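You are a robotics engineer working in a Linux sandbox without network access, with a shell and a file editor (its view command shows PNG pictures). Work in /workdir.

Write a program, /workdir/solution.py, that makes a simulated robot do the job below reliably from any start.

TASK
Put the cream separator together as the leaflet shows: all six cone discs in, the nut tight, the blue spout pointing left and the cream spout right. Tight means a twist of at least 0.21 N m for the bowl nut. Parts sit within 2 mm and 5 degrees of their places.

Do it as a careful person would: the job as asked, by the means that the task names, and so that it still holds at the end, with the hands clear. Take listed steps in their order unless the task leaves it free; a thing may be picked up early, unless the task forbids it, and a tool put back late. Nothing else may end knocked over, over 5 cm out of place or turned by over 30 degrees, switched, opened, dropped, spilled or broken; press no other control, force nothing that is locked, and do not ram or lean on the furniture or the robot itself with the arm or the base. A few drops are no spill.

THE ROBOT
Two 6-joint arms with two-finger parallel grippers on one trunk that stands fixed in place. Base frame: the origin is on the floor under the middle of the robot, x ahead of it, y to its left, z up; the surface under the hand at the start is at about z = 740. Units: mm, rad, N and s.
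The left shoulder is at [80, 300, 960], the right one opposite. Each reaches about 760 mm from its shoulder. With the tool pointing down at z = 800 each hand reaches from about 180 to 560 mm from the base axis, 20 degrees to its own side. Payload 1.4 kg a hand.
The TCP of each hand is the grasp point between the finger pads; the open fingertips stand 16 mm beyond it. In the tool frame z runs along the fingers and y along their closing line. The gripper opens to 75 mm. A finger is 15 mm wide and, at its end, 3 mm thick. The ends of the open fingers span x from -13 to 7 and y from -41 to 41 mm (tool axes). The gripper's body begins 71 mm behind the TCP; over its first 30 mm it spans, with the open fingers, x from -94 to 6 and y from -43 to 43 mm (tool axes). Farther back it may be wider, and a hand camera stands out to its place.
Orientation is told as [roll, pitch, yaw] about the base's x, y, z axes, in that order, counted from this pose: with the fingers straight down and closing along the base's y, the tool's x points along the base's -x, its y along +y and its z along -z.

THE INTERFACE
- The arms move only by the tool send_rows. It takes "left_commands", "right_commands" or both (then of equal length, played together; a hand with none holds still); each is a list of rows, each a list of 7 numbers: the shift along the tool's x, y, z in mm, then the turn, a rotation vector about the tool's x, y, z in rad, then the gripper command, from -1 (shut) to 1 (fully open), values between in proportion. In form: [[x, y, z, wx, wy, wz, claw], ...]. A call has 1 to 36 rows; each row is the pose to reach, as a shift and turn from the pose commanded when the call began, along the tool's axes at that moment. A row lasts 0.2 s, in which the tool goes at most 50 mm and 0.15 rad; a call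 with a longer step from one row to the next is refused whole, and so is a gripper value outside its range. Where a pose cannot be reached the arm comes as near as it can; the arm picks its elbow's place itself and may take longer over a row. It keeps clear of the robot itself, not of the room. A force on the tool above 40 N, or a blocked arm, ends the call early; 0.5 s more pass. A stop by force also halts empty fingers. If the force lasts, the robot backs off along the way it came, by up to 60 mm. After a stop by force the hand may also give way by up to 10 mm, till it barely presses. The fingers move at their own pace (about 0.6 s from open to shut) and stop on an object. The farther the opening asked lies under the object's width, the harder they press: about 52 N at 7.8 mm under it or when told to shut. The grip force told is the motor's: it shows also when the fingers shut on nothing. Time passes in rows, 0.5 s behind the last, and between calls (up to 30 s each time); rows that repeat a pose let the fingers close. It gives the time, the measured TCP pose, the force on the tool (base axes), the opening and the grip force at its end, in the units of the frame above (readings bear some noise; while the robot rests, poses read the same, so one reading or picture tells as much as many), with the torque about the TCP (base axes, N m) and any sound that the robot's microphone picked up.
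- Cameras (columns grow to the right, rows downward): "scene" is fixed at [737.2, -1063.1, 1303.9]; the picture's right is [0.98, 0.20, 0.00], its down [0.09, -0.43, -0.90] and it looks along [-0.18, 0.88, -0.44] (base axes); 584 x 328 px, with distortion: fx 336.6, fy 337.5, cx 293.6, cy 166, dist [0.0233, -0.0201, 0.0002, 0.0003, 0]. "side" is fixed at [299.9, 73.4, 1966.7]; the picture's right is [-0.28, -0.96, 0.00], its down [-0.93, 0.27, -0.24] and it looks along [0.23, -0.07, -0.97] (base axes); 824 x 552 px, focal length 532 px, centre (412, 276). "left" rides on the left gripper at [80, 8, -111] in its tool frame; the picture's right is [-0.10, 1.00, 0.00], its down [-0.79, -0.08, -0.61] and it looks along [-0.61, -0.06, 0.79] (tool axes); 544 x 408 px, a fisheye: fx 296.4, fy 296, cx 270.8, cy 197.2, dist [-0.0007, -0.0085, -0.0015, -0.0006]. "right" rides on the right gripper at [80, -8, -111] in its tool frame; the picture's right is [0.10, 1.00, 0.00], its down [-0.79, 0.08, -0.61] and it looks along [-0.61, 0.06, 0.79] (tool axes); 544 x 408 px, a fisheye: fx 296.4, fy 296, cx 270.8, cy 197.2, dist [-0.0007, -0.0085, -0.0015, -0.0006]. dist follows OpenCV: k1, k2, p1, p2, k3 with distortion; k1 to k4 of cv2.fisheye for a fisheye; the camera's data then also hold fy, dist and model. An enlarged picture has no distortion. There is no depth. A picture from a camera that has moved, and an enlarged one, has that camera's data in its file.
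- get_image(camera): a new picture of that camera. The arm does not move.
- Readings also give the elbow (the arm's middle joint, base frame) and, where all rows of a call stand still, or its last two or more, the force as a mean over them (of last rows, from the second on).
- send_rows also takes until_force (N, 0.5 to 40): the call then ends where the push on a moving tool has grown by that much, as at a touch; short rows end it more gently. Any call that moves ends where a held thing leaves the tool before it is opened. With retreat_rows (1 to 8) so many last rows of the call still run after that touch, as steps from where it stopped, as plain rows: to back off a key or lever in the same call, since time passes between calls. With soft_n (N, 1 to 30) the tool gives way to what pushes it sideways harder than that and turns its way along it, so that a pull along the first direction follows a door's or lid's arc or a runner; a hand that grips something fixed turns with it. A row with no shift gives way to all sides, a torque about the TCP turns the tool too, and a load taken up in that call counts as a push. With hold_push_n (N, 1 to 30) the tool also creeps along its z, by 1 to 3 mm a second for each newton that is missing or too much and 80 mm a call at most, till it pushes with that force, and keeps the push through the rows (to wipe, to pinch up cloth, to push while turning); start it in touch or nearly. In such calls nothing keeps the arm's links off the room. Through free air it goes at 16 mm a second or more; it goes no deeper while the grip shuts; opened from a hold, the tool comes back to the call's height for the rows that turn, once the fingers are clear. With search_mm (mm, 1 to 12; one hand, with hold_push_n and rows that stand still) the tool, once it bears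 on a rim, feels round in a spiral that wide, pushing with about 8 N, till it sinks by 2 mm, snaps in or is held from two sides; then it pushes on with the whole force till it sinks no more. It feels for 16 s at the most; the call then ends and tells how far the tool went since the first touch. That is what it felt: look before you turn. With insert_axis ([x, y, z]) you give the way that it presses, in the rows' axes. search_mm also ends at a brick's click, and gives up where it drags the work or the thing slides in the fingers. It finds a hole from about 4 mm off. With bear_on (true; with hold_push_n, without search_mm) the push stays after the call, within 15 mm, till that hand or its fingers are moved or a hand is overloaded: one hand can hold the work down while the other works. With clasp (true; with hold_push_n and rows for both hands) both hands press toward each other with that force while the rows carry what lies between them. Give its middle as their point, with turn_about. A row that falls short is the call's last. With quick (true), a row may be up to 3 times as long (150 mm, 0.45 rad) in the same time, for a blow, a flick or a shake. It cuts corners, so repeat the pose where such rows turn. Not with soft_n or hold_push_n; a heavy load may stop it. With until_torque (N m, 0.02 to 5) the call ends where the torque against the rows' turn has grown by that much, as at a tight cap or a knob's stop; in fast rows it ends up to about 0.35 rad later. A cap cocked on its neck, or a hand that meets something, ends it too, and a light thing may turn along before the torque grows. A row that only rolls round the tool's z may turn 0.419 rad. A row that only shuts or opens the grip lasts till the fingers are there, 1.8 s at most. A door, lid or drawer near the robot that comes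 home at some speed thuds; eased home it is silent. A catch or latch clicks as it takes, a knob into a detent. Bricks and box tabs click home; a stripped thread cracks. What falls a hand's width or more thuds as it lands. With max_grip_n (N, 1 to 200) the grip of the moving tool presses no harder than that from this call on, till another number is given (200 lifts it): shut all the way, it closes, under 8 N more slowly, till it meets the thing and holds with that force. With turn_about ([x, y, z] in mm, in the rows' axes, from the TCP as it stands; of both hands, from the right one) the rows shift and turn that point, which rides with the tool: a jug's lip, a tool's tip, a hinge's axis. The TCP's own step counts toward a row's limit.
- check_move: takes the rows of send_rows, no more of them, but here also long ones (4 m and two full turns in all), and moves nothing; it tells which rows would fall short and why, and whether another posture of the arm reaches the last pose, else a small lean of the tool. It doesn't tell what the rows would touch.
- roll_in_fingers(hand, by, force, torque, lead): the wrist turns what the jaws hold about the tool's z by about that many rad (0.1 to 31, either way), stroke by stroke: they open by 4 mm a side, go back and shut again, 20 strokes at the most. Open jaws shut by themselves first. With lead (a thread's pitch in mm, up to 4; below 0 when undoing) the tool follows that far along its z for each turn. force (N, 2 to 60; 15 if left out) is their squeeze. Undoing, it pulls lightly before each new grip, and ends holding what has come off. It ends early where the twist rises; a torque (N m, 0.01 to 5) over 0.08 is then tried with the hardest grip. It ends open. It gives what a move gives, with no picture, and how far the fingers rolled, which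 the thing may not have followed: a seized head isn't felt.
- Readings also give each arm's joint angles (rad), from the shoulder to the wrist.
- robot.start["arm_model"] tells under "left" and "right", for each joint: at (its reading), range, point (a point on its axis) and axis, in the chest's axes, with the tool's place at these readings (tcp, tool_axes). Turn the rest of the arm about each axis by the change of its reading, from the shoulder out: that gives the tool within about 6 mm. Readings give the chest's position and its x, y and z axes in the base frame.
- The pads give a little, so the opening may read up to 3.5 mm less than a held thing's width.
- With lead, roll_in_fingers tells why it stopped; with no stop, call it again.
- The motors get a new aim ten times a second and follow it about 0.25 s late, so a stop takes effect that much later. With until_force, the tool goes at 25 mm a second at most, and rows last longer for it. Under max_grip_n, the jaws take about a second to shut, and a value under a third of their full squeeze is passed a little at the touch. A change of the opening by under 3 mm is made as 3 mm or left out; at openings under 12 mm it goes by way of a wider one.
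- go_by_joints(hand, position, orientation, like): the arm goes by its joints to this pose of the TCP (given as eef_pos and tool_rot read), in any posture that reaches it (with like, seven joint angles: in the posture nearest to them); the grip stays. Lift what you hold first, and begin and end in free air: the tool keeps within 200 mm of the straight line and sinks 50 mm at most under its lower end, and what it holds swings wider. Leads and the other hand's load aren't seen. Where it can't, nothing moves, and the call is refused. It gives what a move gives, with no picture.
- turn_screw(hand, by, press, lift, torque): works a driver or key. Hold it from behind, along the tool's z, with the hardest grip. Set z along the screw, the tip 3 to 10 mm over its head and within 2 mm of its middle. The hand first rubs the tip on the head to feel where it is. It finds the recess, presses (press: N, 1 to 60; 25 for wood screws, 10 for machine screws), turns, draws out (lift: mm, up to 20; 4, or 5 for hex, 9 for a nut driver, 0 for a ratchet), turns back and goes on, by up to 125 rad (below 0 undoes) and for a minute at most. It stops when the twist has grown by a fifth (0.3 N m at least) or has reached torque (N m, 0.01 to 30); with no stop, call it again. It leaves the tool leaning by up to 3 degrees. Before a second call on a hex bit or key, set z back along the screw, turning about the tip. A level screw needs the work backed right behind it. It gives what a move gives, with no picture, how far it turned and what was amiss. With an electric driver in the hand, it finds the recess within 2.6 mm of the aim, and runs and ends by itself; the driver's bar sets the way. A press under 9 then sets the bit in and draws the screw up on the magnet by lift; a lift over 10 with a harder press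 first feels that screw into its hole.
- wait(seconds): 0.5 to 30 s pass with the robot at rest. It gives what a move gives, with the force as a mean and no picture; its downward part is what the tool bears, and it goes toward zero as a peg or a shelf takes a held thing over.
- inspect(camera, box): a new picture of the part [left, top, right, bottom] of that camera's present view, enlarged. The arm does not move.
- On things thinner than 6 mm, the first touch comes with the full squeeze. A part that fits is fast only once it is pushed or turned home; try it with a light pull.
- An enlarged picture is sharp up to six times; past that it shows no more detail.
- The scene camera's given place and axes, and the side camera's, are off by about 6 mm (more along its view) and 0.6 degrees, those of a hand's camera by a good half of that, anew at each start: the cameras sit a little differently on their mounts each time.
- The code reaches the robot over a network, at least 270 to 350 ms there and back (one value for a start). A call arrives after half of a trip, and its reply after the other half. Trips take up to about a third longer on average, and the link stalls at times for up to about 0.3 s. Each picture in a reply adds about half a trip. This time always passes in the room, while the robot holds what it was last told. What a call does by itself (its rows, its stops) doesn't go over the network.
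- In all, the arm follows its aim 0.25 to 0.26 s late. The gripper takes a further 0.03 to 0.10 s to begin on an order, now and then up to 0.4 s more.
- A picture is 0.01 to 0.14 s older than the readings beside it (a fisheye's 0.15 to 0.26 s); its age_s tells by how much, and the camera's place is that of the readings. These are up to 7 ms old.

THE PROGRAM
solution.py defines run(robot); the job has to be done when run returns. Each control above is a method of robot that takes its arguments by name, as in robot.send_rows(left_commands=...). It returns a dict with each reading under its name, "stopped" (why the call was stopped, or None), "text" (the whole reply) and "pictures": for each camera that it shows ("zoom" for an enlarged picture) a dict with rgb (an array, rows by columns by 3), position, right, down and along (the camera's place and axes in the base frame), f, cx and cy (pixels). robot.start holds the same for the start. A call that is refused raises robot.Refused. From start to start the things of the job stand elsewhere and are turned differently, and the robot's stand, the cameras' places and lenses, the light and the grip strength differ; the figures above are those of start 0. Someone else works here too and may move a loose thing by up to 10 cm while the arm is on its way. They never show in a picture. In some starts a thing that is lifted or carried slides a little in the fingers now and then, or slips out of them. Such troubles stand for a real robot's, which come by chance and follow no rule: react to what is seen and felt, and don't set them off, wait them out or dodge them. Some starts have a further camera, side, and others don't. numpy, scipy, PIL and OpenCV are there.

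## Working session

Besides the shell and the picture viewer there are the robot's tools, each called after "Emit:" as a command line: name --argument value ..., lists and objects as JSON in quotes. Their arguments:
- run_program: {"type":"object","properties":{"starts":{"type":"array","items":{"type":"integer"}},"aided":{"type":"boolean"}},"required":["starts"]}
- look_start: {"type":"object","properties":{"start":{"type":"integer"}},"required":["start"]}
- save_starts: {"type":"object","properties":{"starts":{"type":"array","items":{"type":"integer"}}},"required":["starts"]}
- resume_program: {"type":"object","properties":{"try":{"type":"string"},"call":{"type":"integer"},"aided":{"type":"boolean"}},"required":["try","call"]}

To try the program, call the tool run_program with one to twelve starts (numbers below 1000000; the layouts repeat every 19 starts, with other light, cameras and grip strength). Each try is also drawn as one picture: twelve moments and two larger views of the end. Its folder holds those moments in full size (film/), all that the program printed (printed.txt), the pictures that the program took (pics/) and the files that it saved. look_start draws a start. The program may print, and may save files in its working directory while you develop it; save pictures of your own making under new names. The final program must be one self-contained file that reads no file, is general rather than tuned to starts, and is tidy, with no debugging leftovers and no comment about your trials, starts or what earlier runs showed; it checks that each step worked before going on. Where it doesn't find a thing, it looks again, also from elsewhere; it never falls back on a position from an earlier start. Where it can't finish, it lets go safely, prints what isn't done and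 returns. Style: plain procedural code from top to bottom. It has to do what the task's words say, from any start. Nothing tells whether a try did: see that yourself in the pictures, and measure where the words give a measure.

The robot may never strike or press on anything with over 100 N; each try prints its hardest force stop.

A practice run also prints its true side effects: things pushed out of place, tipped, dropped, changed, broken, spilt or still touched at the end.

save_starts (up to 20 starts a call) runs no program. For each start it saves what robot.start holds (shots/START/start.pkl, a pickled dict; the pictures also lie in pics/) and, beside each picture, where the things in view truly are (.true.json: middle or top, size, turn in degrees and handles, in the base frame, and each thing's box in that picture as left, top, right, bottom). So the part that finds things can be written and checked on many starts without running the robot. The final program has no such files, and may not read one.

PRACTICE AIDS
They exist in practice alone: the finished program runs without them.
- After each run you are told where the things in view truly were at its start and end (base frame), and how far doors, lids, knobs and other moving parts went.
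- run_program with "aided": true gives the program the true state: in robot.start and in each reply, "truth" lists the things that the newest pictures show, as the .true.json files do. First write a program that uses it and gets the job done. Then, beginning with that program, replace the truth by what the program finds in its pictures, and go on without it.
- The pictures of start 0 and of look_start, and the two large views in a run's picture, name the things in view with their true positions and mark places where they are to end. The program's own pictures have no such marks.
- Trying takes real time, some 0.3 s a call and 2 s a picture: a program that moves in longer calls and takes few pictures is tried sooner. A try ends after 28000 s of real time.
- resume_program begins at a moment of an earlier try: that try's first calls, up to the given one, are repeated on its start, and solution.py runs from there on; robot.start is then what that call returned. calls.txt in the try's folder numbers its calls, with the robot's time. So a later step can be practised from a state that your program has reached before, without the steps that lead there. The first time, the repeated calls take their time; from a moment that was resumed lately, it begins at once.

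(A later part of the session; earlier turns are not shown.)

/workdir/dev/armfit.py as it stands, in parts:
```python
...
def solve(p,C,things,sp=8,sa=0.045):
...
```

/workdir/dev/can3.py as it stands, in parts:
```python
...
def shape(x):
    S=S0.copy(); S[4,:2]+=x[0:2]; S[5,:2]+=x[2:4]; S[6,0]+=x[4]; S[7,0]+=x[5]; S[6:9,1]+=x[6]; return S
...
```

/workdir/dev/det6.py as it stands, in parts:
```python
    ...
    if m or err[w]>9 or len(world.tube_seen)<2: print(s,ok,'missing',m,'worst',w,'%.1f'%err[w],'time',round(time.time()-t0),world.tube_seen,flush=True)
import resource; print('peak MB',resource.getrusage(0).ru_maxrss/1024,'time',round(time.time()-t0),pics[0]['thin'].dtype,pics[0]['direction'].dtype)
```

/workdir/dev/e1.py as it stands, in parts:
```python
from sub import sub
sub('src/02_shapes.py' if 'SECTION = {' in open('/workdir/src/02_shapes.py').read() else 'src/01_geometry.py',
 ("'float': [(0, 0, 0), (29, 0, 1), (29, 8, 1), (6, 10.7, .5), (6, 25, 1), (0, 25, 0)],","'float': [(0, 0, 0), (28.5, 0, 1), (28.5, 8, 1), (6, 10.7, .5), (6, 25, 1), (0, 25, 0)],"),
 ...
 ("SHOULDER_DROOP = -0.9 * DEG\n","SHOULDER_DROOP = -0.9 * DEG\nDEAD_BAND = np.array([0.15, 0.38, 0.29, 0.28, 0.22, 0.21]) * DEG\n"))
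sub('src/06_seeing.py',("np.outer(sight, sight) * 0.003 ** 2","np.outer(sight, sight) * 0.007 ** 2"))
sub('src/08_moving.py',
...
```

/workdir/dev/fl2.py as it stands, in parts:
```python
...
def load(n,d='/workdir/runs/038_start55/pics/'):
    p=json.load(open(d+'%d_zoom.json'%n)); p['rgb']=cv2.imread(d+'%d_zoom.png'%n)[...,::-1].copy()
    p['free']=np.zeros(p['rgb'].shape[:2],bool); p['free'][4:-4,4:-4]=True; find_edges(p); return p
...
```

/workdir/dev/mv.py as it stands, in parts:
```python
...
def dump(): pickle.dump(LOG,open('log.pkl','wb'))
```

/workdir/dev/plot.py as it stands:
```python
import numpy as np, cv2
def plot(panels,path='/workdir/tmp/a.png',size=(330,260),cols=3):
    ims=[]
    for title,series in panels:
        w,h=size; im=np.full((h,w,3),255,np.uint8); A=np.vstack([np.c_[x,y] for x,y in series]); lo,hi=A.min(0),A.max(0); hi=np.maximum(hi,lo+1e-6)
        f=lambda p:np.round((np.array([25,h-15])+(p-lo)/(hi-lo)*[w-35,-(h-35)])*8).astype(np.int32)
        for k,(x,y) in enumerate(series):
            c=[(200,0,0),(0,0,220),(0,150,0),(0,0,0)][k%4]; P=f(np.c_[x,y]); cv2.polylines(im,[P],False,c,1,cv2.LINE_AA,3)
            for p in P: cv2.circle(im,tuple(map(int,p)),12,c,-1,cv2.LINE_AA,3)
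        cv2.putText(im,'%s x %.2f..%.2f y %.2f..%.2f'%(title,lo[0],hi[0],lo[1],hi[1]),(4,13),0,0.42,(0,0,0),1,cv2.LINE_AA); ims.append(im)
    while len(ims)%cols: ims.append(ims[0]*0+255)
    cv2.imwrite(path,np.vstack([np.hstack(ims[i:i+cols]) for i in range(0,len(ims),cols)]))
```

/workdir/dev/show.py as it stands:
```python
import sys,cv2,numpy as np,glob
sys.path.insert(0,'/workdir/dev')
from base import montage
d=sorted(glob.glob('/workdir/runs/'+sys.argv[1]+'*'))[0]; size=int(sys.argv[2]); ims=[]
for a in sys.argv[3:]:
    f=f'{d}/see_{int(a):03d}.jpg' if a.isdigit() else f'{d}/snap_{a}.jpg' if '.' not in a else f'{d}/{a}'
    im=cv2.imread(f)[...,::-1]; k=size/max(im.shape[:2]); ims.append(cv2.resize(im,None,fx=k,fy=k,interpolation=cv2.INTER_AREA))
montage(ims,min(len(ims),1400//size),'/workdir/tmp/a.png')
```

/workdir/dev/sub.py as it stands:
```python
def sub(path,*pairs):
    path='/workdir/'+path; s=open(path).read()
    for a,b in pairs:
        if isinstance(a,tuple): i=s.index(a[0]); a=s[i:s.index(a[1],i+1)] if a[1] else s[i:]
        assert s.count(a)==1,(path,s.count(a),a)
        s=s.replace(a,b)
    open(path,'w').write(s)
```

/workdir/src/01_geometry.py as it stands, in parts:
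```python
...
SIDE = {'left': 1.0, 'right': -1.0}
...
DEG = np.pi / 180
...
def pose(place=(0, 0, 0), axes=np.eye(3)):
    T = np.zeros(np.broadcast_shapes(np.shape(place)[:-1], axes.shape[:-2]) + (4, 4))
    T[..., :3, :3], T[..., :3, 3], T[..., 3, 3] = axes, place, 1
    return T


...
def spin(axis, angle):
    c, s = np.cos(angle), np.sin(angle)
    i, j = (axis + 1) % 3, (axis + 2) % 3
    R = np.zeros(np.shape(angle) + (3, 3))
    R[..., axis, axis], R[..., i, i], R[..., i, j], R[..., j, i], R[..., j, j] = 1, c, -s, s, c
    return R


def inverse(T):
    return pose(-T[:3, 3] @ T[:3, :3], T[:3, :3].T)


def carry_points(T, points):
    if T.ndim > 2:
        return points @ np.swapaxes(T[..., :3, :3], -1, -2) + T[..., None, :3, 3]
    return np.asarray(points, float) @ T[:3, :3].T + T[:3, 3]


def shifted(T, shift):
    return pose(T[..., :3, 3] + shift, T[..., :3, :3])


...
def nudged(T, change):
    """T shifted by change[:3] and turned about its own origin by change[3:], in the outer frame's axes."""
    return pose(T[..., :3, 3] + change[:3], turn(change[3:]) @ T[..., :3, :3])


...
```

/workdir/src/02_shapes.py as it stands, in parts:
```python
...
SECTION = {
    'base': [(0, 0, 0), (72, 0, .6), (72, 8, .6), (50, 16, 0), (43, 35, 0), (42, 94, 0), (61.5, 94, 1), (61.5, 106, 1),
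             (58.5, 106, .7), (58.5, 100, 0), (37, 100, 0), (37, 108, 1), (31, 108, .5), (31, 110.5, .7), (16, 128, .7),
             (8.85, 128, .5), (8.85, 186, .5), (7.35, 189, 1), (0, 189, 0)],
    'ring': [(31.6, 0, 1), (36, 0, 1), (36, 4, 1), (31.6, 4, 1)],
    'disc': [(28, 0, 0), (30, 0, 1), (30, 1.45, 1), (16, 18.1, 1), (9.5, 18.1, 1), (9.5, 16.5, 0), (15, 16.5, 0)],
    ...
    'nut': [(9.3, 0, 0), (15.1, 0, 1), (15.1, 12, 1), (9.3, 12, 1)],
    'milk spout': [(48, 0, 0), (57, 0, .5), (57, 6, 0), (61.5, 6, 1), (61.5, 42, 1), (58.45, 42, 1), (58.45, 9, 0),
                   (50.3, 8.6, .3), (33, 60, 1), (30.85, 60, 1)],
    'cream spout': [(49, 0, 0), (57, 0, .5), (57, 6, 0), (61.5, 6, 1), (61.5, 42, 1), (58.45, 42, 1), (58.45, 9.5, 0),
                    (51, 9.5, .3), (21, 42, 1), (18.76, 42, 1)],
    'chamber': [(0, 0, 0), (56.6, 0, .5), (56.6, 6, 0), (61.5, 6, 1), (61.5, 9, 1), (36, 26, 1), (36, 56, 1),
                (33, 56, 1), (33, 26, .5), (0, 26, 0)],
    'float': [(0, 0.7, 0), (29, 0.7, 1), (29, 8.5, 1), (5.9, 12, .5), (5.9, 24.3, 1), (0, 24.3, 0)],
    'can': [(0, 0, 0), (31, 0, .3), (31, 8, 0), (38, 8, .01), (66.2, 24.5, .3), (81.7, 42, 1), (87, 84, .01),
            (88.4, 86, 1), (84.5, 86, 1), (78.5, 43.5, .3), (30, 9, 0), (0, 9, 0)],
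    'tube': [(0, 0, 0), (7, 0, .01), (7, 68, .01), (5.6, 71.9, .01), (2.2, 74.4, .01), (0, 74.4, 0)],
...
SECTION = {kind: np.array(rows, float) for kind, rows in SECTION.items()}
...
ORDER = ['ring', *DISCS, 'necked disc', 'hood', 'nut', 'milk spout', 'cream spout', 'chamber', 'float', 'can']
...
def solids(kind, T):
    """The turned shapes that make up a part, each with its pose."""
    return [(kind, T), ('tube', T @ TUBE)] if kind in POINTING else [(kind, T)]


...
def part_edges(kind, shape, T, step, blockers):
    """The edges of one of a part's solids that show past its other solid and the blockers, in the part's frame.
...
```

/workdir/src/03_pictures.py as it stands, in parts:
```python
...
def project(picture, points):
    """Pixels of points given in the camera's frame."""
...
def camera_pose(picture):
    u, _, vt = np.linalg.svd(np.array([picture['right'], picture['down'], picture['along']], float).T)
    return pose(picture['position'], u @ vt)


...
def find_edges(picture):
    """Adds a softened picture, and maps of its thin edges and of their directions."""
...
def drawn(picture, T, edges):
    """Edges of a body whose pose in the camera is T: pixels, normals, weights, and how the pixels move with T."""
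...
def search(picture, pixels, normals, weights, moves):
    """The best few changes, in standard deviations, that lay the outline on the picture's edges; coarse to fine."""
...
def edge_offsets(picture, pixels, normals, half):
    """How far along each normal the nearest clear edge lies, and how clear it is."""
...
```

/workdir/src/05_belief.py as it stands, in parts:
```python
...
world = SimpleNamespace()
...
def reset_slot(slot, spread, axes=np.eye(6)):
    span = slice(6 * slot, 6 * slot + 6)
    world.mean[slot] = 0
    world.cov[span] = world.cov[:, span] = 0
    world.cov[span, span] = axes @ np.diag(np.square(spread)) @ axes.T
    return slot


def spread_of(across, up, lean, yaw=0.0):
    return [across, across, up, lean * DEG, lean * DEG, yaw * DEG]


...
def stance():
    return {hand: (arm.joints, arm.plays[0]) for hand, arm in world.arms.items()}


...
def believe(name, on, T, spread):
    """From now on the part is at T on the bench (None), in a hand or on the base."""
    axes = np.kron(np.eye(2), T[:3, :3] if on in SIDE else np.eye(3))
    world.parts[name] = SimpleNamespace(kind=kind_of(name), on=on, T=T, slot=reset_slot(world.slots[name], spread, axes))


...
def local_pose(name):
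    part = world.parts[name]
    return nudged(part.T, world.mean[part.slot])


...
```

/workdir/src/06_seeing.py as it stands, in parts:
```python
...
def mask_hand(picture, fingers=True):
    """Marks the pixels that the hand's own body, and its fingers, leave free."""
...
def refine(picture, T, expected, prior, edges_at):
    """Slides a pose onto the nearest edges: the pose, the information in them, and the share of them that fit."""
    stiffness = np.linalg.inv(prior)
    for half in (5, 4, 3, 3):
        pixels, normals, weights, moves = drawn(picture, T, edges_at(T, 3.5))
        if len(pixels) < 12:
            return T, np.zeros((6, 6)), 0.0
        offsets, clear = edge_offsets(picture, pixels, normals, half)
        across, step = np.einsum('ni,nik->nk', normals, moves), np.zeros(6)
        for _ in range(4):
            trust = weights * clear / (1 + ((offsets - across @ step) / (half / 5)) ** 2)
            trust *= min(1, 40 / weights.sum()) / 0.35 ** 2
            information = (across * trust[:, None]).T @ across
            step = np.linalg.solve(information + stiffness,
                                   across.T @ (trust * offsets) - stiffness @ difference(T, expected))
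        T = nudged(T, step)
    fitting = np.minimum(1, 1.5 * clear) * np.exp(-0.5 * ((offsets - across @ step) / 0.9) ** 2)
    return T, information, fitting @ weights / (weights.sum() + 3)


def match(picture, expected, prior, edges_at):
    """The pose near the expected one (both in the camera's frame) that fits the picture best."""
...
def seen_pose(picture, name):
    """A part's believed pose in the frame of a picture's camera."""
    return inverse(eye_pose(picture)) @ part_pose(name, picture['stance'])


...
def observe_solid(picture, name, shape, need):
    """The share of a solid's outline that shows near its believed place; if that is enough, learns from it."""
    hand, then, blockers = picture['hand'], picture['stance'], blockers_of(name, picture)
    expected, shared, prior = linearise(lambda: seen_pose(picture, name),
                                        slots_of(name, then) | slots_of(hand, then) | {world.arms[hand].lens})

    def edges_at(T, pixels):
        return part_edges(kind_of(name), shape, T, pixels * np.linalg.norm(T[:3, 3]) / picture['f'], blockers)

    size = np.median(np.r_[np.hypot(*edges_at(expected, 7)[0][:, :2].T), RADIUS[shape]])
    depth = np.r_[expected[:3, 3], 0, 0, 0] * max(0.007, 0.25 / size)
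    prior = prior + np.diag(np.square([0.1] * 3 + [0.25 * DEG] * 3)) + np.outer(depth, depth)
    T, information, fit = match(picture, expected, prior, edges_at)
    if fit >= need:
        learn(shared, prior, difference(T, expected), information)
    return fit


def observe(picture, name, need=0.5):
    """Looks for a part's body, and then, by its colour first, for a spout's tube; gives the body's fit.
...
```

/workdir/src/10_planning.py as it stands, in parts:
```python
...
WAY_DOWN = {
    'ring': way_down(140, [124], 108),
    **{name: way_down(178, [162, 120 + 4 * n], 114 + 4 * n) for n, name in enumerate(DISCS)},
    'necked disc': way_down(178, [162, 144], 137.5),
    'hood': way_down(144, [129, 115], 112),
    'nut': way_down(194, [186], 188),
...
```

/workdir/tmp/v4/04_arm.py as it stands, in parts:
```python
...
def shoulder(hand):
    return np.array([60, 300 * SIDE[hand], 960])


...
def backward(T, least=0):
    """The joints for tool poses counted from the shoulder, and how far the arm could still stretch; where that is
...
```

View /workdir/tmp/a.png

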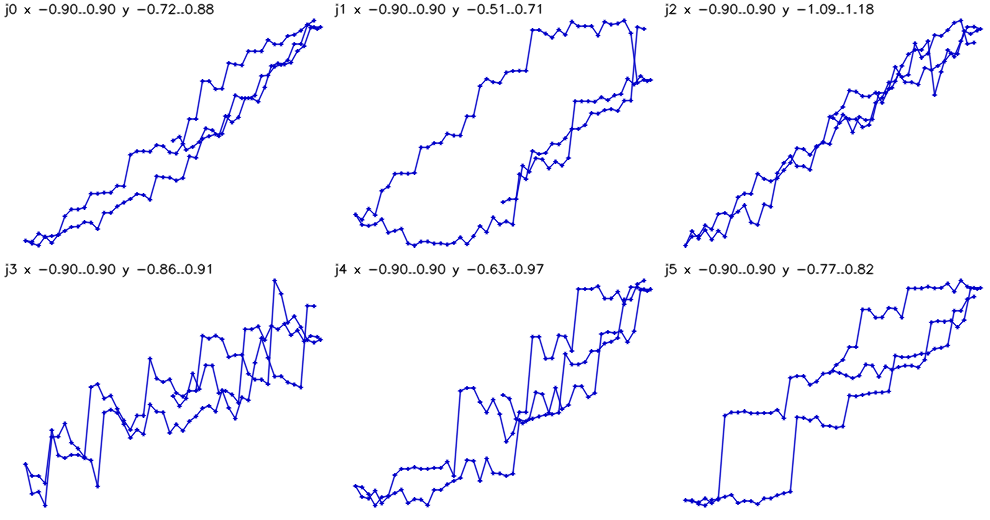

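```bash
cd /workdir/dev; cat can2.py | head -50; sed -n 1,12p tub1.py | cut -c1-220; cat ../runs/046_start100/pics/896_zoom.json | head -c 700; echo; sed -n '828,834p' ../runs/046_start100/calls.txt | cut -c1-200
```

```text
exec(open('tub3.py').read().split("def spout_views")[0])
def free_views(d,name):
    """pictures in which the part stands free on the base, with the belief of that stage and the truth"""
    L=open(d+'/trace.txt').read().split('\n'); cur=None; free=False; pend=[]
    calls=[int(l.split()[0]) for l in open(d+'/calls.txt') if l.split()[-1] in('inspect','get_image')]
    files=sorted([f for f in glob.glob(d+'/pics/*.json') if not os.path.basename(f).startswith('000')],key=lambda f:int(os.path.basename(f).split('_')[0]))
    if len(calls)!=len(files): return
    F=dict(zip(calls,files))
    for l in L:
        m=re.match(r'\[(\d+)\] CHECKPOINT',l)
        if m: cur=d+'/world_%03d.pkl'%int(m[1])
        if 'LETGO '+name in l: free=True; pend=[]
        m=re.match(r'\[(\d+)\]\s+see#(\d+) (\w) (\w) '+name+r' fit (\S+)',l)
        if m and free and int(m[1]) in F: pend.append((m[3],m[4],F[int(m[1])],int(m[2])))
        if 'TRUTH' in l and free:
            free=False; tr={}
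            for t in l.split('TRUTH')[1].split(' axis')[0].split('|'):
                q=re.match(r'\s*([a-z ]+) \[(.*?)\] z(\d+) t(\d+)',t)
                if q: tr[q[1]]=np.r_[np.array(q[2].split(),float),float(q[3]),float(q[4])]
            if name in tr and tr[name][3]==0 and 'hood' in tr:
                ps=[]
                w=pickle.load(open(cur,'rb')); st=w.pop('_start'); w.setdefault('tube_seen',{}); vars(world).update(w)
                for k in list(world.parts):
                    if k!='base' and world.parts[k].on!='base': del world.parts[k]
                for h,z,f,i in pend:
                    h={'l':'left','r':'right'}[h]; p=dict(st['pictures'][h]) if z=='w' else {}; p.update(json.load(open(f))); p['rgb']=cv2.imread(f[:-4]+'png')[...,::-1].copy()
                    a=world.arms[h]; a.read=shifted(camera_pose(p),a.bias)@inverse(a.mount); a.joints=backward(shifted(a.read,-shoulder(h)))[0]
                    a.plays=a.plays[-1:]+a.plays[:-1]; reset_slot(a.plays[0],spread_of(1.2,1,.17,.17)); ps.append(mask_hand(dict(p,hand=h,stance=stance(),opening=75,no=i)))
                yield ps,{k:v[:2]-tr['hood'][:2] for k,v in tr.items()}
def runs_(pat='04[0-3]'): return [d for d in sorted(glob.glob('/workdir/runs/'+pat+'_start*')) if os.path.exists(d+'/trace.txt') and os.path.exists(d+'/calls.txt')]
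if __name__=='__main__':
  S0=SECTION['can'].copy(); res={}
  for d in runs_():
    for ps,tr in free_views(d,'can'):
        kept=world.mean.copy(),world.cov.copy()
        for sr,sz in ((1,1),(1.005,1)):
            world.mean,world.cov=kept[0].copy(),kept[1].copy(); SECTION['can']=S0.copy(); SECTION['can'][:,0]*=np.where(S0[:,0]>40,sr,1); SECTION['can'][:,1]*=sz
            believe('chamber','base',pose([*tr['chamber'],172.3]),spread_of(.7,.2,.2)); believe('can','base',pose([0,0,220]),spread_of(2,1.5,1.5,3)); fits=[]; dep=[]
            for p in ps:
                if p is ps[-1]: observe(p,'base')
                observe(p,'chamber'); fits.append(observe(p,'can')); T,E,_=DBG.match; dep.append(100*(np.linalg.norm(T[:3,3])/np.linalg.norm(E[:3,3])-1))
            z=local_pose('can')[2,3]-220; pin('can',220)
            res.setdefault((sr,sz),[]).append([*(local_pose('can')[:2,3]-tr['can']),z,fits[0],fits[-1],dep[0],dep[-1]])
  for k,v in res.items(): print(k,len(v),np.mean(v,0),np.std(v,0)[:3])
# cache first-look states (pictures + belief) for all runs, for tube studies
exec(open('det5.py').read().split("if __name__")[0])
def replay2(d):
    st=dict(pickle.load(open(sorted(glob.glob(d+'/world_*.pkl'))[0],'rb'))['_start'])
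    for h in SIDE: st['pictures'][h]['rgb']=cv2.imread(d+'/pics/000_%s.png'%h)[...,::-1].copy()
    R=SimpleNamespace(start=st); start_belief(R); pics=[]
    for h,a in world.arms.items():
        pics.append(dict(st['pictures'][h],hand=h,stance=stance(),opening=a.opening)); observe_fingers(pics[-1])
    for h,a in world.arms.items():
        for f in sorted(glob.glob(d+'/pics/*_%s.json'%h),key=lambda f:int(os.path.basename(f).split('_')[0]))[1:4]:
            p=dict(st['pictures'][h]); p.update(json.load(open(f))); p['rgb']=cv2.imread(f[:-4]+'png')[...,::-1].copy()
            a.read=shifted(camera_pose(p),a.bias)@inverse(a.mount); a.joints=backward(shifted(a.read,-shoulder(h)))[0]
{"position": [249.5, 491.2, 1059.0], "right": [0.5319, 0.8209, 0.2082], "down": [-0.2274, -0.0983, 0.9689], "along": [0.8157, -0.5626, 0.1344], "f": 844.4, "cx": 666.8, "cy": 557.2, "age_s": 0.18}
828 2126.4 s send_rows
829 2129.7 s send_rows
830 2133.8 s send_rows
831 2134.3 s inspect
832 2135.5 s inspect
833 2141.7 s send_rows
```

```bash
cd /workdir/dev; cat > st1.py <<'E'
exec(open('tub3.py').read().split("def spout_views")[0])
out=[]
for d in sorted(glob.glob('/workdir/runs/04[346]_start*')):
    L=open(d+'/trace.txt').read().split('\n'); cur=None; free=False; pend=None
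    calls=[int(l.split()[0]) for l in open(d+'/calls.txt') if l.split()[-1] in('inspect','get_image')]
    files=sorted([f for f in glob.glob(d+'/pics/*.json') if not os.path.basename(f).startswith('000')],key=lambda f:int(os.path.basename(f).split('_')[0]))
    if len(calls)!=len(files): print('skip',d); continue
    F=dict(zip(calls,files)); run=int(d.split('start')[-1]); axis=np.array({1:(650,-150),3:(600,0),5:(600,0),7:(650,-50),12:(650,-50),15:(650,-50),10:(650,50),13:(650,50),16:(650,-100),17:(600,-200)}.get(run%19,(600,-100)))-[5,0]
    for l in L:
        m=re.match(r'\[(\d+)\] CHECKPOINT',l)
        if m: cur=d+'/world_%03d.pkl'%int(m[1])
        if re.search('LETGO (nut|milk|cream|chamber|float|can)',l): free=True; pend=None
        m=re.match(r'\[(\d+)\]\s+see#(\d+) (\w) (\w) base fit (\S+) OK',l)
        if m and free and int(m[1]) in F: pend=(m[3],m[4],F[int(m[1])],int(m[2]))
        if 'TRUTH' in l and free and pend and ' axis' in l:
            free=False; tr={}
            for t in l.split('TRUTH')[1].split(' axis')[0].split('|'):
                q=re.match(r'\s*([a-z ]+) \[(.*?)\] z(\d+) t(\d+)(?: y(\S+))?',t)
                if q and q[1] in ORDER[8:]: tr[q[1]]=np.r_[np.array(q[2].split(),float)-axis,float(q[3])-740,float(q[4]),float(q[5] or 0)]
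            if any(v[3]>0 or k in ORDER[10:] and abs(v[2]-WAY_DOWN[k].seat)>1 for k,v in tr.items()) or 'milk spout' not in tr: continue
            w=pickle.load(open(cur,'rb')); st=w.pop('_start'); w['tube_seen']=set(); vars(world).update(w)
            for k in list(world.parts):
                if k!='base': del world.parts[k]
            for k,v in tr.items(): believe(k,'base',pose(v[:3],spin(2,v[4]*DEG)),spread_of(1,.3,.2,1))
            h,z,f,i=pend; h={'l':'left','r':'right'}[h]; p=dict(st['pictures'][h]) if z=='w' else {}; p.update(json.load(open(f))); p['rgb']=cv2.imread(f[:-4]+'png')[...,::-1].copy()
            a=world.arms[h]; a.read=shifted(camera_pose(p),a.bias)@inverse(a.mount); a.joints=backward(shifted(a.read,-shoulder(h)))[0]
            reset_slot(a.plays[0],spread_of(1.5,1.5,.3,.3)); p=mask_hand(dict(p,hand=h,stance=stance(),opening=75))
            if observe(p,'base')>0.5:
                out.append(dict(run=os.path.basename(d),no=i,hand=h,B=seen_pose(p,'base'),truth=tr,pic={k:v for k,v in p.items() if k in('rgb','f','fy','cx','cy','model','dist','free')}))
pickle.dump(out,open('/workdir/tmp/stack.pkl','wb')); print(len(out),{o['pic']['rgb'].shape for o in out},np.percentile([o['pic']['f'] for o in out],[0,50,100]))
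E
timeout 570 python st1.py; cd ..; python dev/show.py 046_start100 420 687 686
```

```text
Traceback (most recent call last):
  File "/workdir/dev/st1.py", line 5, in <module>
    calls=[int(l.split()[0]) for l in open(d+'/calls.txt') if l.split()[-1] in('inspect','get_image')]
                                      ~~~~^^^^^^^^^^^^^^^^
FileNotFoundError: [Errno 2] No such file or directory: '/workdir/runs/043_start61/calls.txt'
```

View /workdir/tmp/a.png

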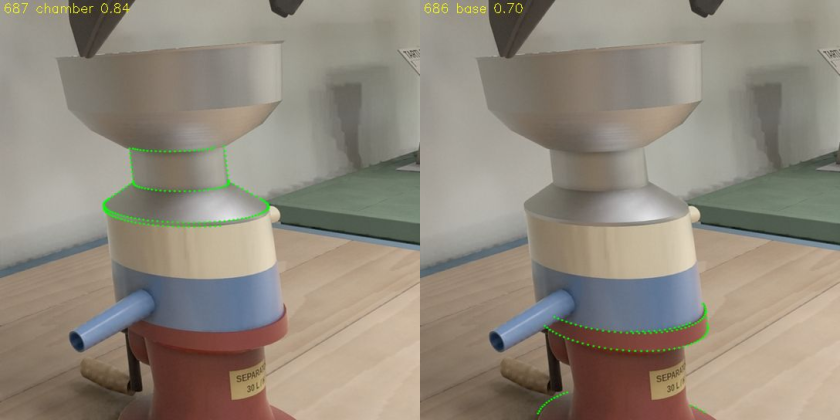

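```bash
cd /workdir/dev; sed -i "s#    L=open(d+'/trace.txt')#    if not os.path.exists(d+'/calls.txt'): continue\n    L=open(d+'/trace.txt')#" st1.py; timeout 570 python st1.py
```

```text
173 {(544, 544, 3)} [ 831.7 1034.5 1089.1]
```

```bash
cd /workdir/dev; cat > st2.py <<'E'
exec(open('tub3.py').read().split("def spout_views")[0])
D=pickle.load(open('/workdir/tmp/stack.pkl','rb'))
SEAT=dict(zip(ORDER[10:],(100,136,172,198,220)))
def skew(v): return np.cross(np.eye(3),v)
def joint(o,fix=None,rounds=4,collect=None,tube=False):
    p=o['pic']; 
    if 'soft' not in p: find_edges(p); del p['thin'],p['direction']
    names=[n for n in SEAT if n in o['truth'] and n!='float']; B=o['B'].copy(); off={n:o['truth'][n][:2]*(fix is not None) for n in names}
    for half in (5,4,3,3)[:rounds]:
        P={'base':B,**{n:B@pose([*off[n],SEAT[n]],spin(2,o['truth'][n][4]*DEG)) for n in names}}
        rows=[];res=[];wts=[];meta=[]
        for k,(n,T) in enumerate(P.items()):
            bl=[s for m,Q in P.items() if m!=n for s in solids(m,Q)]
            E=part_edges(n,n,T,2.0,bl); pts=carry_points(T,E[0]); px=project(p,pts); at=np.clip(px.round().astype(int),0,543); keep=p['free'][at[:,1],at[:,0]]
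            pixels,normals,w,moves=drawn(p,T,E)
            if len(pixels)<3: continue
            d,clear=edge_offsets(p,pixels,normals,half); a=np.einsum('ni,nik->nk',normals,moves)
            J=np.zeros((len(d),6+2*len(names))); J[:,:3]=a[:,:3]; J[:,3:6]=a[:,3:]+np.cross(T[:3,3]-B[:3,3],a[:,:3])
            if k: J[:,4+2*k:6+2*k]=a[:,:3]@B[:3,:2]
            rows.append(J);res.append(d);wts.append(w*clear); L=E[0][keep]; r=np.hypot(*L[:,:2].T); aw=a[:,:3]@T[:3,:3]
            meta+=[(n,r[i],L[i,2],(aw[i,:2]@L[i,:2])/max(r[i],1e-6),aw[i,2],abs(E[1][keep][i,2])>0.05,pixels[i]) for i in range(len(d))]
        J,d,w=np.vstack(rows),np.concatenate(res),np.concatenate(wts); step=np.zeros(J.shape[1])
        S=np.diag([5.**-2]*3+[(1*DEG)**-2]*3+[(fix or 3.)**-2]*(2*len(names))); e=np.r_[np.zeros(6),np.concatenate([off[n]-o['truth'][n][:2]*(fix is not None) for n in names])]
        for _ in range(5):
            t=w/(1+((d-J@step)/(half/5))**2)*0.4/0.35**2; H=(J*t[:,None]).T@J+S; step=np.linalg.solve(H,J.T@(t*d)-S@e)
        B=nudged(B,step[:6])
        for k,n in enumerate(names): off[n]=off[n]+step[6+2*k:8+2*k]
    if collect is not None: collect.append((J,d-J@step,t,meta,S))
    return B,off
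def score(tag=''):
    E={}
    for o in D:
        B,off=joint(o); eye=inverse(B)[:2,3]; u=-eye/np.linalg.norm(eye); v=np.array([-u[1],u[0]])*SIDE[o['hand']]
        for n in off: e=off[n]-o['truth'][n][:2]; E.setdefault(n,[]).append([e@v,e@u])
    for n,e in E.items(): e=np.array(e); print(tag,n,len(e),'lateral %.2f sd %.2f  along %.2f sd %.2f'%(e[:,0].mean(),e[:,0].std(),e[:,1].mean(),e[:,1].std()))
if __name__=='__main__': score()
E
timeout 570 python st2.py
```

```text
 milk spout 173 lateral -0.16 sd 0.39  along -0.04 sd 0.43
 cream spout 138 lateral -0.27 sd 0.44  along 0.11 sd 0.47
 chamber 100 lateral -0.28 sd 0.37  along 0.34 sd 0.51
 can 34 lateral -0.29 sd 0.46  along -0.29 sd 1.47
```

```bash
cd /workdir/dev; cat > st3.py <<'E'
exec(open('st2.py').read().split("if __name__")[0])
C=[]
for o in D: joint(o,fix=0.33,collect=C)
keys=[(n,i) for n in ['base',*SEAT] if n!='float' for i in range(len(SECTION[n]))]; K={k:i for i,k in enumerate(keys)}; N=2*len(keys); H=np.zeros((N,N)); g=np.zeros(N); cnt=np.zeros(len(keys)); rs={}
for J,d,t,meta,S in C:
    A=np.zeros((len(d),N))
    for i,(n,r,z,ar,az,side,px) in enumerate(meta):
        s=SECTION[n][:,:2]; a,b=s,np.roll(s,-1,0); u=np.clip(((np.array([r,z])-a)*(b-a)).sum(1)/((b-a)**2).sum(1),0,1); j=np.argmin(np.linalg.norm(a+u[:,None]*(b-a)-[r,z],axis=1))
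        for jj,w in ((j,1-u[j]),((j+1)%len(s),u[j])): k=K[n,jj]; A[i,2*k]+=w*ar; A[i,2*k+1]+=w*az; cnt[k]+=w*t[i]
    W=J*t[:,None]; M=np.linalg.inv(W.T@J+S); X=W.T@A; H+=(A*t[:,None]).T@A-X.T@M@X; g+=A.T@(t*d)
x=np.linalg.solve(H+np.eye(N)*60,g)
for k,(n,i) in enumerate(keys):
    if cnt[k]>400: print(n,SECTION[n][i].tolist(),'dr %.2f dz %.2f  w %.0f'%(x[2*k],x[2*k+1],cnt[k]/100))
pickle.dump((keys,x),open('/workdir/tmp/shapefix.pkl','wb'))
for k,(n,i) in enumerate(keys): SECTION[n][i,:2]+=x[2*k:2*k+2]
score('fixed')
E
timeout 570 python st3.py
```

```text
base [72.0, 0.0, 0.6] dr -0.02 dz 0.10  w 76
base [72.0, 8.0, 0.6] dr -0.21 dz -0.41  w 102
base [61.5, 94.0, 1.0] dr -0.16 dz -0.11  w 367
base [61.5, 106.0, 1.0] dr -0.05 dz -0.03  w 154
base [8.85, 186.0, 0.5] dr -0.01 dz -0.06  w 14
base [7.35, 189.0, 1.0] dr 0.24 dz 0.25  w 17
milk spout [61.5, 6.0, 1.0] dr -0.07 dz -0.10  w 441
milk spout [61.5, 42.0, 1.0] dr -0.01 dz -0.09  w 315
milk spout [58.45, 42.0, 1.0] dr -0.10 dz 0.14  w 95
milk spout [33.0, 60.0, 1.0] dr -0.11 dz -0.11  w 38
milk spout [30.85, 60.0, 1.0] dr -0.16 dz 0.09  w 43
cream spout [61.5, 6.0, 1.0] dr 0.02 dz -0.04  w 405
cream spout [61.5, 42.0, 1.0] dr -0.11 dz -0.06  w 258
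cream spout [58.45, 42.0, 1.0] dr -0.13 dz 0.19  w 116
cream spout [21.0, 42.0, 1.0] dr 0.11 dz 0.35  w 19
cream spout [18.76, 42.0, 1.0] dr -0.32 dz 0.02  w 35
chamber [61.5, 6.0, 1.0] dr -0.07 dz -0.02  w 263
chamber [61.5, 9.0, 1.0] dr -0.11 dz -0.04  w 227
chamber [36.0, 26.0, 1.0] dr 0.01 dz 0.02  w 149
chamber [36.0, 56.0, 1.0] dr -0.13 dz -0.08  w 155
chamber [33.0, 56.0, 1.0] dr -0.04 dz 0.12  w 105
can [38.0, 8.0, 0.01] dr 0.47 dz -0.43  w 7
can [66.2, 24.5, 0.3] dr -0.10 dz -0.16  w 26
can [81.7, 42.0, 1.0] dr 0.08 dz -0.03  w 86
can [87.0, 84.0, 0.01] dr -0.11 dz -0.10  w 18
can [88.4, 86.0, 1.0] dr 0.17 dz 0.03  w 140
can [84.5, 86.0, 1.0] dr 0.02 dz 0.03  w 138
fixed milk spout 173 lateral -0.13 sd 0.37  along 0.07 sd 0.39
fixed cream spout 138 lateral -0.21 sd 0.41  along 0.10 sd 0.40
fixed chamber 100 lateral -0.22 sd 0.35  along 0.09 sd 0.41
fixed can 34 lateral -0.25 sd 0.42  along -0.01 sd 1.19
```

```bash
cd /workdir/dev; cat > /tmp/e.py <<'E'
from sub import sub
sub('src/02_shapes.py',
("(72, 0, .6), (72, 8, .6), (50, 16, 0), (43, 35, 0), (42, 94, 0), (61.5, 94, 1), (61.5, 106, 1),","(72, 0, .6), (71.8, 7.6, .6), (50, 16, 0), (43, 35, 0), (42, 94, 0), (61.4, 94, 1), (61.5, 106, 1),"),
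("""(57, 6, 0), (61.5, 6, 1), (61.5, 42, 1), (58.45, 42, 1), (58.45, 9, 0),
                   (50.3, 8.6, .3), (33, 60, 1), (30.85, 60, 1)]""","""(57, 6, 0), (61.5, 6, 1), (61.5, 42, 1), (58.4, 42.2, 1), (58.4, 9, 0),
                   (50.3, 8.6, .3), (33, 60, 1), (30.7, 60.1, 1)]"""),
("""(61.5, 42, 1), (58.45, 42, 1), (58.45, 9.5, 0),
                    (51, 9.5, .3), (21, 42, 1), (18.76, 42, 1)]""","""(61.45, 42, 1), (58.4, 42.2, 1), (58.4, 9.5, 0),
                    (51, 9.5, .3), (21.1, 42.3, 1), (18.5, 42, 1)]"""),
("(61.5, 9, 1), (36, 26, 1), (36, 56, 1),\n                (33, 56, 1)","(61.45, 9, 1), (36.05, 26, 1), (35.95, 56, 1),\n                (33, 56.1, 1)"),
("(88.4, 86, 1)","(88.6, 86, 1)"))
sub('src/06_seeing.py',("    prior = prior + np.diag(np.square([0.1] * 3 + [0.25 * DEG] * 3)) + np.outer(depth, depth)\n",
"    prior = prior + (np.diag(np.square([0.1] * 3 + [0.25 * DEG] * 3)) + np.outer(depth, depth)) * picture.get('doubt', 1) ** 2\n"))
E
PYTHONPATH=. python /tmp/e.py; cat > /tmp/e.py <<'E'
s=open('st1.py').read()
s=s.replace("""            if observe(p,'base')>0.5:
                out.append(""","""            if 1:
                kept=world.mean.copy(),world.cov.copy(); names=[k for k in ORDER[10:] if k in tr and k!='float']
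                for cfg in CFG:
                    world.mean,world.cov=kept[0].copy(),kept[1].copy(); p['doubt']=cfg[0]; reset_slot(a.plays[0],spread_of(2,2,cfg[1],cfg[1])); world.parts.pop('hood',0); world.parts.pop('necked disc',0)
                    for k in names: believe(k,'base',pose([0,0,WAY_DOWN[k].seat],spin(2,tr[k][4]*DEG)),spread_of(1.5,cfg[2],cfg[2]/2,1))
                    fits=[observe_solid(p,k,k,0.42) for k in ['base']+names]
                    eye=inverse(seen_pose(p,'base'))[:2,3]; u=-eye/np.linalg.norm(eye); v=np.array([-u[1],u[0]])*SIDE[h]
                    for k,f in zip(names,fits[1:]): e=local_pose(k)[:2,3]-tr[k][:2]; RES.setdefault(cfg,{}).setdefault(k,[]).append([e@v,e@u,f<0.42])
            if 0:
                out.append(""").replace("out=[]","out=[];RES={};CFG=eval(sys.argv[1])").split("pickle.dump(out")[0]
s+="""
for cfg in CFG: print(cfg,' | '.join('%s %.2f~%.2f %.2f~%.2f no %d'%(k[:5],np.mean(e,0)[0],np.std(e,0)[0],np.mean(e,0)[1],np.std(e,0)[1],np.sum(e,0)[2]) for k,e in RES[cfg].items()))
"""
open('st4.py','w').write(s)
E
python /tmp/e.py; (timeout 570 python st4.py "[(1,.17,.25),(1,.6,.1),(.4,.6,.1)]" & timeout 570 python st4.py "[(.15,.6,.1),(.15,.35,.1),(.15,.6,.25)]"; wait)
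```

```text
(0.15, 0.6, 0.1) milk  -0.17~0.42 0.27~0.70 no 0 | cream -0.21~0.46 0.27~0.64 no 0 | chamb -0.20~0.38 0.50~0.44 no 0 | can -0.32~0.39 -0.46~0.80 no 0
(0.15, 0.35, 0.1) milk  -0.16~0.40 0.20~0.54 no 0 | cream -0.21~0.46 0.27~0.63 no 0 | chamb -0.20~0.37 0.50~0.44 no 0 | can -0.34~0.39 -0.48~0.81 no 0
(0.15, 0.6, 0.25) milk  -0.18~0.43 0.38~0.74 no 0 | cream -0.21~0.48 0.26~1.13 no 0 | chamb -0.20~0.37 0.17~0.51 no 0 | can -0.34~0.39 -0.84~0.77 no 0
(1, 0.17, 0.25) milk  -0.28~0.50 0.27~0.55 no 0 | cream -0.32~0.59 0.30~0.79 no 0 | chamb -0.27~0.43 0.27~0.78 no 0 | can -0.31~0.52 0.02~1.09 no 0
(1, 0.6, 0.1) milk  -0.22~0.55 0.39~0.63 no 0 | cream -0.27~0.60 0.46~0.85 no 0 | chamb -0.16~0.46 0.39~0.78 no 0 | can -0.20~0.50 0.10~1.21 no 0
(0.4, 0.6, 0.1) milk  -0.18~0.46 0.29~0.59 no 0 | cream -0.22~0.54 0.40~0.73 no 0 | chamb -0.17~0.41 0.54~0.60 no 0 | can -0.22~0.45 -0.08~1.01 no 0
```

```bash
cd /workdir/dev; cat > st5.py <<'E'
exec(open('st2.py').read().split("if __name__")[0])
from plot import plot
R={}
for o in D:
    B,off=joint(o); n=list(off); prev=np.zeros(2) if len(n)==1 else off[n[-2]]
    if 'float' in o['truth'] and 'can' not in off: continue
    R.setdefault(n[-1],[]).append(np.r_[off[n[-1]]-prev, o['truth'][n[-1]][:2]-(o['truth'][n[-2]][:2] if len(n)>1 else 0)])
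for k,v in R.items():
    v=np.array(v); print(k,len(v),'est',np.percentile(np.linalg.norm(v[:,:2],axis=1),[10,30,50,70,90,100]),'mean',v[:,:2].mean(0),'true rms',np.sqrt((v[:,2:]**2).mean(0)-1/6),'max',np.abs(v[:,2:]).max(0))
E
python st5.py; cd ..; grep -h "LETGO.*spout\|SITS.*spout" runs/046_start{105,110,102,96}/trace.txt | sed 's/  */ /g' | awk '/LETGO/{a=$NF; z=$0} /SITS/{print $3, a, $NF}' | tr '\n' ';'
```

```text
milk spout 35 est [0.47 0.63 0.85 1.05 1.39 1.64] mean [ 0.36 -0.14] true rms [0.8  0.89] max [1.6 2. ]
cream spout 38 est [0.13 0.22 0.4  0.52 0.73 0.97] mean [ 0.22 -0.03] true rms [0.18 0.5 ] max [1.6 1.3]
chamber 30 est [0.28 0.37 0.48 0.55 0.68 0.79] mean [ 0.25 -0.31] true rms [0.44 0.16] max [1. 1.]
can 34 est [0.63 0.96 1.16 1.34 1.8  3.13] mean [-0.12  0.38] true rms [nan nan] max [1. 1.]
milk 89.0 95.6;milk 90.1 95.3;milk 90.0 86.5;cream -90.4 -93.7;cream -90.5 -92.5;milk 89.9 90.8;milk 90.2 90.2;cream -89.7 -96.8;cream -90.0 -88.0;cream -89.6 -93.3;milk 89.7 89.8;cream -89.7 -85.4;cream -89.6 -86.8;milk 89.8 93.9;milk 90.2 88.9;cream -90.1 -90.5;/workdir/dev/st5.py:9: RuntimeWarning: invalid value encountered in sqrt
  v=np.array(v); print(k,len(v),'est',np.percentile(np.linalg.norm(v[:,:2],axis=1),[10,30,50,70,90,100]),'mean',v[:,:2].mean(0),'true rms',np.sqrt((v[:,2:]**2).mean(0)-1/6),'max',np.abs(v[:,2:]).max(0))
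```

```bash
cd /workdir; for x in "105 milk" "110 cream"; do set -- $x; awk "/CHECKPOINT $2/{f=1} f{print} f&&/SITS/{exit}" runs/046_start$1/trace.txt | sed 's/  */ /g' | tac | awk '{print} /> take/{exit}' | tac | grep -E "take|tube|LETGO|TURNED|poised|see#.*$2" | sed 's/ at .*yaw/ yaw/; s/ inno.*//; s/ spout//; s/\[[0-9]*\] //; s/see//; s/ fit//' | cut -c1-70 | tr '\n' ';' | cut -c1-1900; echo; echo; done
```

```text
> take left milk <[-51. 32. 39.] y60>;#282 l w milk 0.68 OK yaw 94.3;#283 l z milk 0.77 OK yaw 94.3;#284 l z milk-tube 0.62 OK yaw 96.8;#285 l z milk 0.84 OK yaw 97.2;#286 l z milk-tube 0.64 OK yaw 92.3;< take True;#287 l z milk 0.83 OK yaw 91.3;#288 l z milk-tube 0.63 OK yaw 90.0;#293 r z milk 0.58 OK yaw 90.0;#294 r z milk 0.58 NO yaw 91.5;#295 l z milk 0.83 OK yaw 90.1;#296 l z milk-tube 0.56 OK yaw 88.4;#301 r z milk 0.59 OK yaw 88.5;#302 r z milk 0.59 NO yaw 89.3;#303 l z milk 0.81 OK yaw 89.9;#304 l z milk-tube 0.55 OK yaw 89.1;#309 r z milk 0.59 OK yaw 89.2;#310 r z milk 0.60 NO yaw 90.1;poised milk [ -0.5 0.4 110. ] axis [0. 0.5] yaw 89.2;#311 l z milk 0.83 OK yaw 89.3;#312 l z milk-tube 0.55 OK yaw 88.7;#317 r z milk 0.58 OK yaw 89.0;#318 r z milk 0.58 NO yaw 89.7;LETGO milk [ 0.3 0.1 101. ] axis [-0.2 0.7] yaw 89.0;#319 l z milk 0.76 OK yaw 89.0;TURNED milk 10 0.79 -0.08;#320 l z milk-tube 0.56 OK yaw 95.6;#325 r z milk 0.70 OK yaw 95.6;


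> take right cream <[-44. -40. 39.] y-50>;#365 r w cream 0.75 OK yaw -90.3;#366 r z cream 0.74 OK yaw -90.3;#367 r z cream-tube 0.75 OK yaw -87.8;#368 r z cream 0.80 OK yaw -87.5;#369 r z cream-tube 0.80 OK yaw -81.7;< take True;#370 r w cream 0.79 OK yaw -90.8;#372 r w milk-tube 0.74 OK yaw 90.0;#375 l z cream 0.59 OK yaw -91.0;#376 l z cream 0.60 NO yaw -91.5;#377 r w cream 0.81 OK yaw -89.9;#379 r w milk-tube 0.72 OK yaw 90.2;#382 l z cream 0.59 OK yaw -89.9;#383 l z cream 0.59 NO yaw -89.8;#384 r w cream 0.83 OK yaw -90.2;#386 r w milk-tube 0.67 OK yaw 90.1;#389 l z cream 0.61 OK yaw -90.3;#390 l z cream 0.61 NO yaw -90.5;poised cream [ -0.1 0.1 148.4] axis [ 0. -0.1] yaw -90.3;#391 r w cream 0.81 OK yaw -90.4;#393 r w milk-tube 0.75 OK yaw 90.0;#396 l z cream 0.59 OK yaw -90.2;#397 l z cream 0.59 NO yaw -89.6;#398 r w cream 0.82 OK yaw -90.1;#400 r w milk-tube 0.71 OK yaw 90.0;#403 l z cream 0.59 OK yaw -90.4;#404 l z cream 0.59 NO yaw -90.9;#405 r w cream 0.82 OK yaw -89.8;#407 r w milk-tube 0.71 OK yaw 90.1;#410 l z cream 0.61 OK yaw -89.9;#411 l z cream 0.61 NO yaw -90.2;poised cream [ 1.5 0.2 145.8] axis [ 0.1 -0. ] yaw -89.9;#412 r w cream 0.78 OK yaw -89.9;#414 r w milk-tube 0.72 OK yaw 90.1;#417 l z cream 0.55 OK yaw -89.9;#418 l z cream 0.56 NO yaw -89.8;#419 r w cream 0.80 OK yaw -90.2;#421 r w milk-tube 0.70 OK yaw 90.0;#424 l z cream 0.58 OK yaw -90.3;#425 l z cream 0.58 NO yaw -90.4;#426 r w cream 0.80 OK yaw -89.8;#428 r w milk-tube 0.64 OK yaw 90.0;#431 l z cream 0.60 OK yaw -89.8;#432 l z cream 0.60 NO yaw -89.8;poised cream [ 1.5 -0.8 148. ] axis [ 0.1 -0.1] yaw -89.8;#433 r w cream 0.79 OK yaw -90.1;#435 r w milk-tube 0.73 OK yaw 90.0;#438 l z cream 0.60 OK yaw -89.9;#439 l z cream 0.60 NO yaw -89.5;#440 r w cream 0.81 OK yaw -90.3;#442 r w milk-tube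 0.69 OK yaw 89.9;#445 l z cream 0.59 OK yaw -90.7;#446 l z cream 0.60 NO yaw -91.2;poised cream [
```

```bash
cd /workdir; python dev/show.py 046_start110 330 367 369 372; cp tmp/a.png tmp/b.png; python dev/show.py 046_start105 330 284 286 312; python -c "
import cv2,numpy as np; cv2.imwrite('tmp/a.png',np.vstack([cv2.imread('tmp/b.png'),cv2.imread('tmp/a.png')]))"
```

```text
(no output)
```

View /workdir/tmp/a.png

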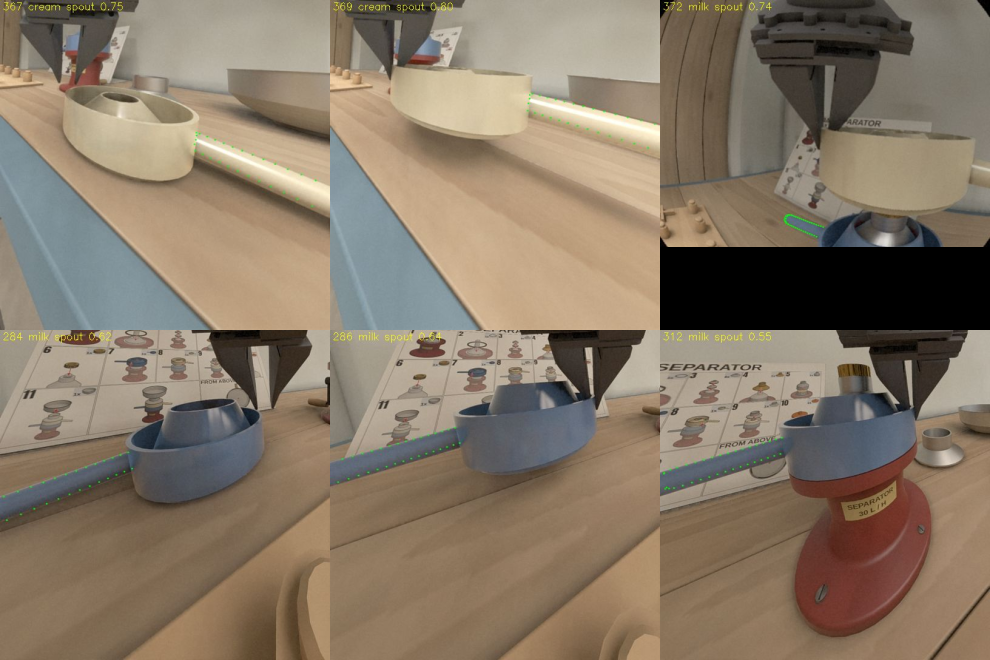

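```bash
cd /workdir; tail -62 runs/046_start105/trace.txt | sed 's/  */ /g; s/ inno.*//; s/see//; s/ axis.*//' | grep -v "base fit\|chamber fit" | awk '/dip/{n++; if(n%4) next} {print}' | cut -c1-90 | head -24; echo; grep -n "" runs/046_start98/trace.txt | awk '/CHECKPOINT chamber/{f=1} f{print} f&&/SITS/{exit}' | tail -22 | sed 's/^[0-9]*://; s/  */ /g; s/ inno.*//; s/see//' | grep -v "base fit\|cream" | cut -c1-100; grep "can:\|chamber" runs/046_start105/trace.txt | grep "> " | head -0; grep -B3 -A1 STOPPED runs/046_start96/trace.txt | grep -v torque | grep -B3 -A1 STOPPED | sed 's/  */ /g' | cut -c1-140 | head -8
```

```text
[833] wait
[834] #685 l z float fit 0.00 NO at [650.4 46.6 948.7]
[834] #686 l z float fit 0.00 NO at [650.4 46.6 948.7]
[835] #690 r z float fit 0.29 NO at [631.9 23.2 954.1]
[835] #691 r z float fit 0.29 NO at [628.1 18.9 945.4]
[838] dip float [ 0.7 -2.8 207.9]
[842] dip float [ 1. -1.7 207.5]
[846] dip float [ 1.2 -1.3 207.2]
[846] poised float [ 1.2 -1.3 207.2]
[846] opening [1.3 1.9]
[847] sunk 10 float [ 1.8 -1.3 206.8]
[848] sunk 2 float [ 2.1 -1.1 206.7]
[849] wiggled True l tcp [647.9 44.1 988.4] open 10.7 F [-1.7 0.8 0.8] M [-3. 1. -4.]
[850] #692 l z float fit 0.00 NO at [650.8 46.3 949.1]
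[850] #693 l z float fit 0.00 NO at [650.8 46.3 949.1]
[851] #697 r z float fit 0.58 OK at [671.4 71.6 948.3]
[851] #698 r z float fit 0.29 NO at [634.2 21.9 949.7]
[852] sunk -8 float [ 12. 5.3 210.9]
[855] wait
[856] #699 l z float fit 0.47 OK at [644.4 68.6 965.3]
[856] #700 l z float fit 0.57 OK at [640.7 55.3 967.8]
[857] #704 r z float fit 0.30 NO at [643.7 64.5 967.1]
[857] #705 r z float fit 0.38 NO at [654.3 60.1 961.4]
[863] dip float [ -6.9 -72. 234.6]

[702] #622 l z chamber fit 0.81 OK at [597.5 -1.2 917.8] axis [-0.1 2.2]
[702] poised chamber [ 1.1 -1.8 177.8] axis [0.1 2.1]
[702] opening [ 1.4 -1.1]
[703] sunk 6 chamber [ 1.9 -1.5 176.8] axis [-0.1 2.1]
[704] sunk 2 chamber [ 2.1 -1.3 176.5] axis [-0.2 2. ]
[705] wiggled True r tcp [604.2 -33.6 981.2] open 1.8 F [ 0.2 0. -1.2] M [-1. -1. -1.]
[706] #623 r w chamber fit 0.80 OK at [597.8 0.9 917.4] axis [-0.2 -0.2]
[707] #627 l z chamber fit 0.80 OK at [597.2 -0.8 916.7] axis [-0.1 0.1]
[707] LETGO chamber [ 0.3 -0.8 176.8] axis [ 0.1 -0. ]
[709] < set_on True
[711] #628 r z chamber fit 0.81 OK at [596. 2.3 915.3] axis [ 0.1 -0.1]
[712] #633 l z chamber fit 0.81 OK at [596.3 0.7 916.9] axis [0.1 0. ]
[712] SITS chamber inf [ 0.6 -0.9 176.5] lean 0.2 yaw -11.2
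[494] > take right chamber <[ -9. -33. 55.] y170>
[496] see#281 r w chamber fit 0.82 OK at [ 809.5 -251. 742.2] axis [0.1 0.1] inno [ 2. -0.1 6.5]
[498] see#282 r z chamber fit 0.93 OK at [ 814.7 -250.7 741.4] axis [-0.3 0. ] inno [ 1.8 -2.5 8.2]
[499] STOPPED stopped in row 3 (right hand): the force on the tool passed its limit at 40 N (the readings are from after the stop); the comm
[505] gripped r tcp [ 798.9 -287.6 800.9] open 4.0 F [1.2 0.2 1.6] M [-5. 6. 0.]
```

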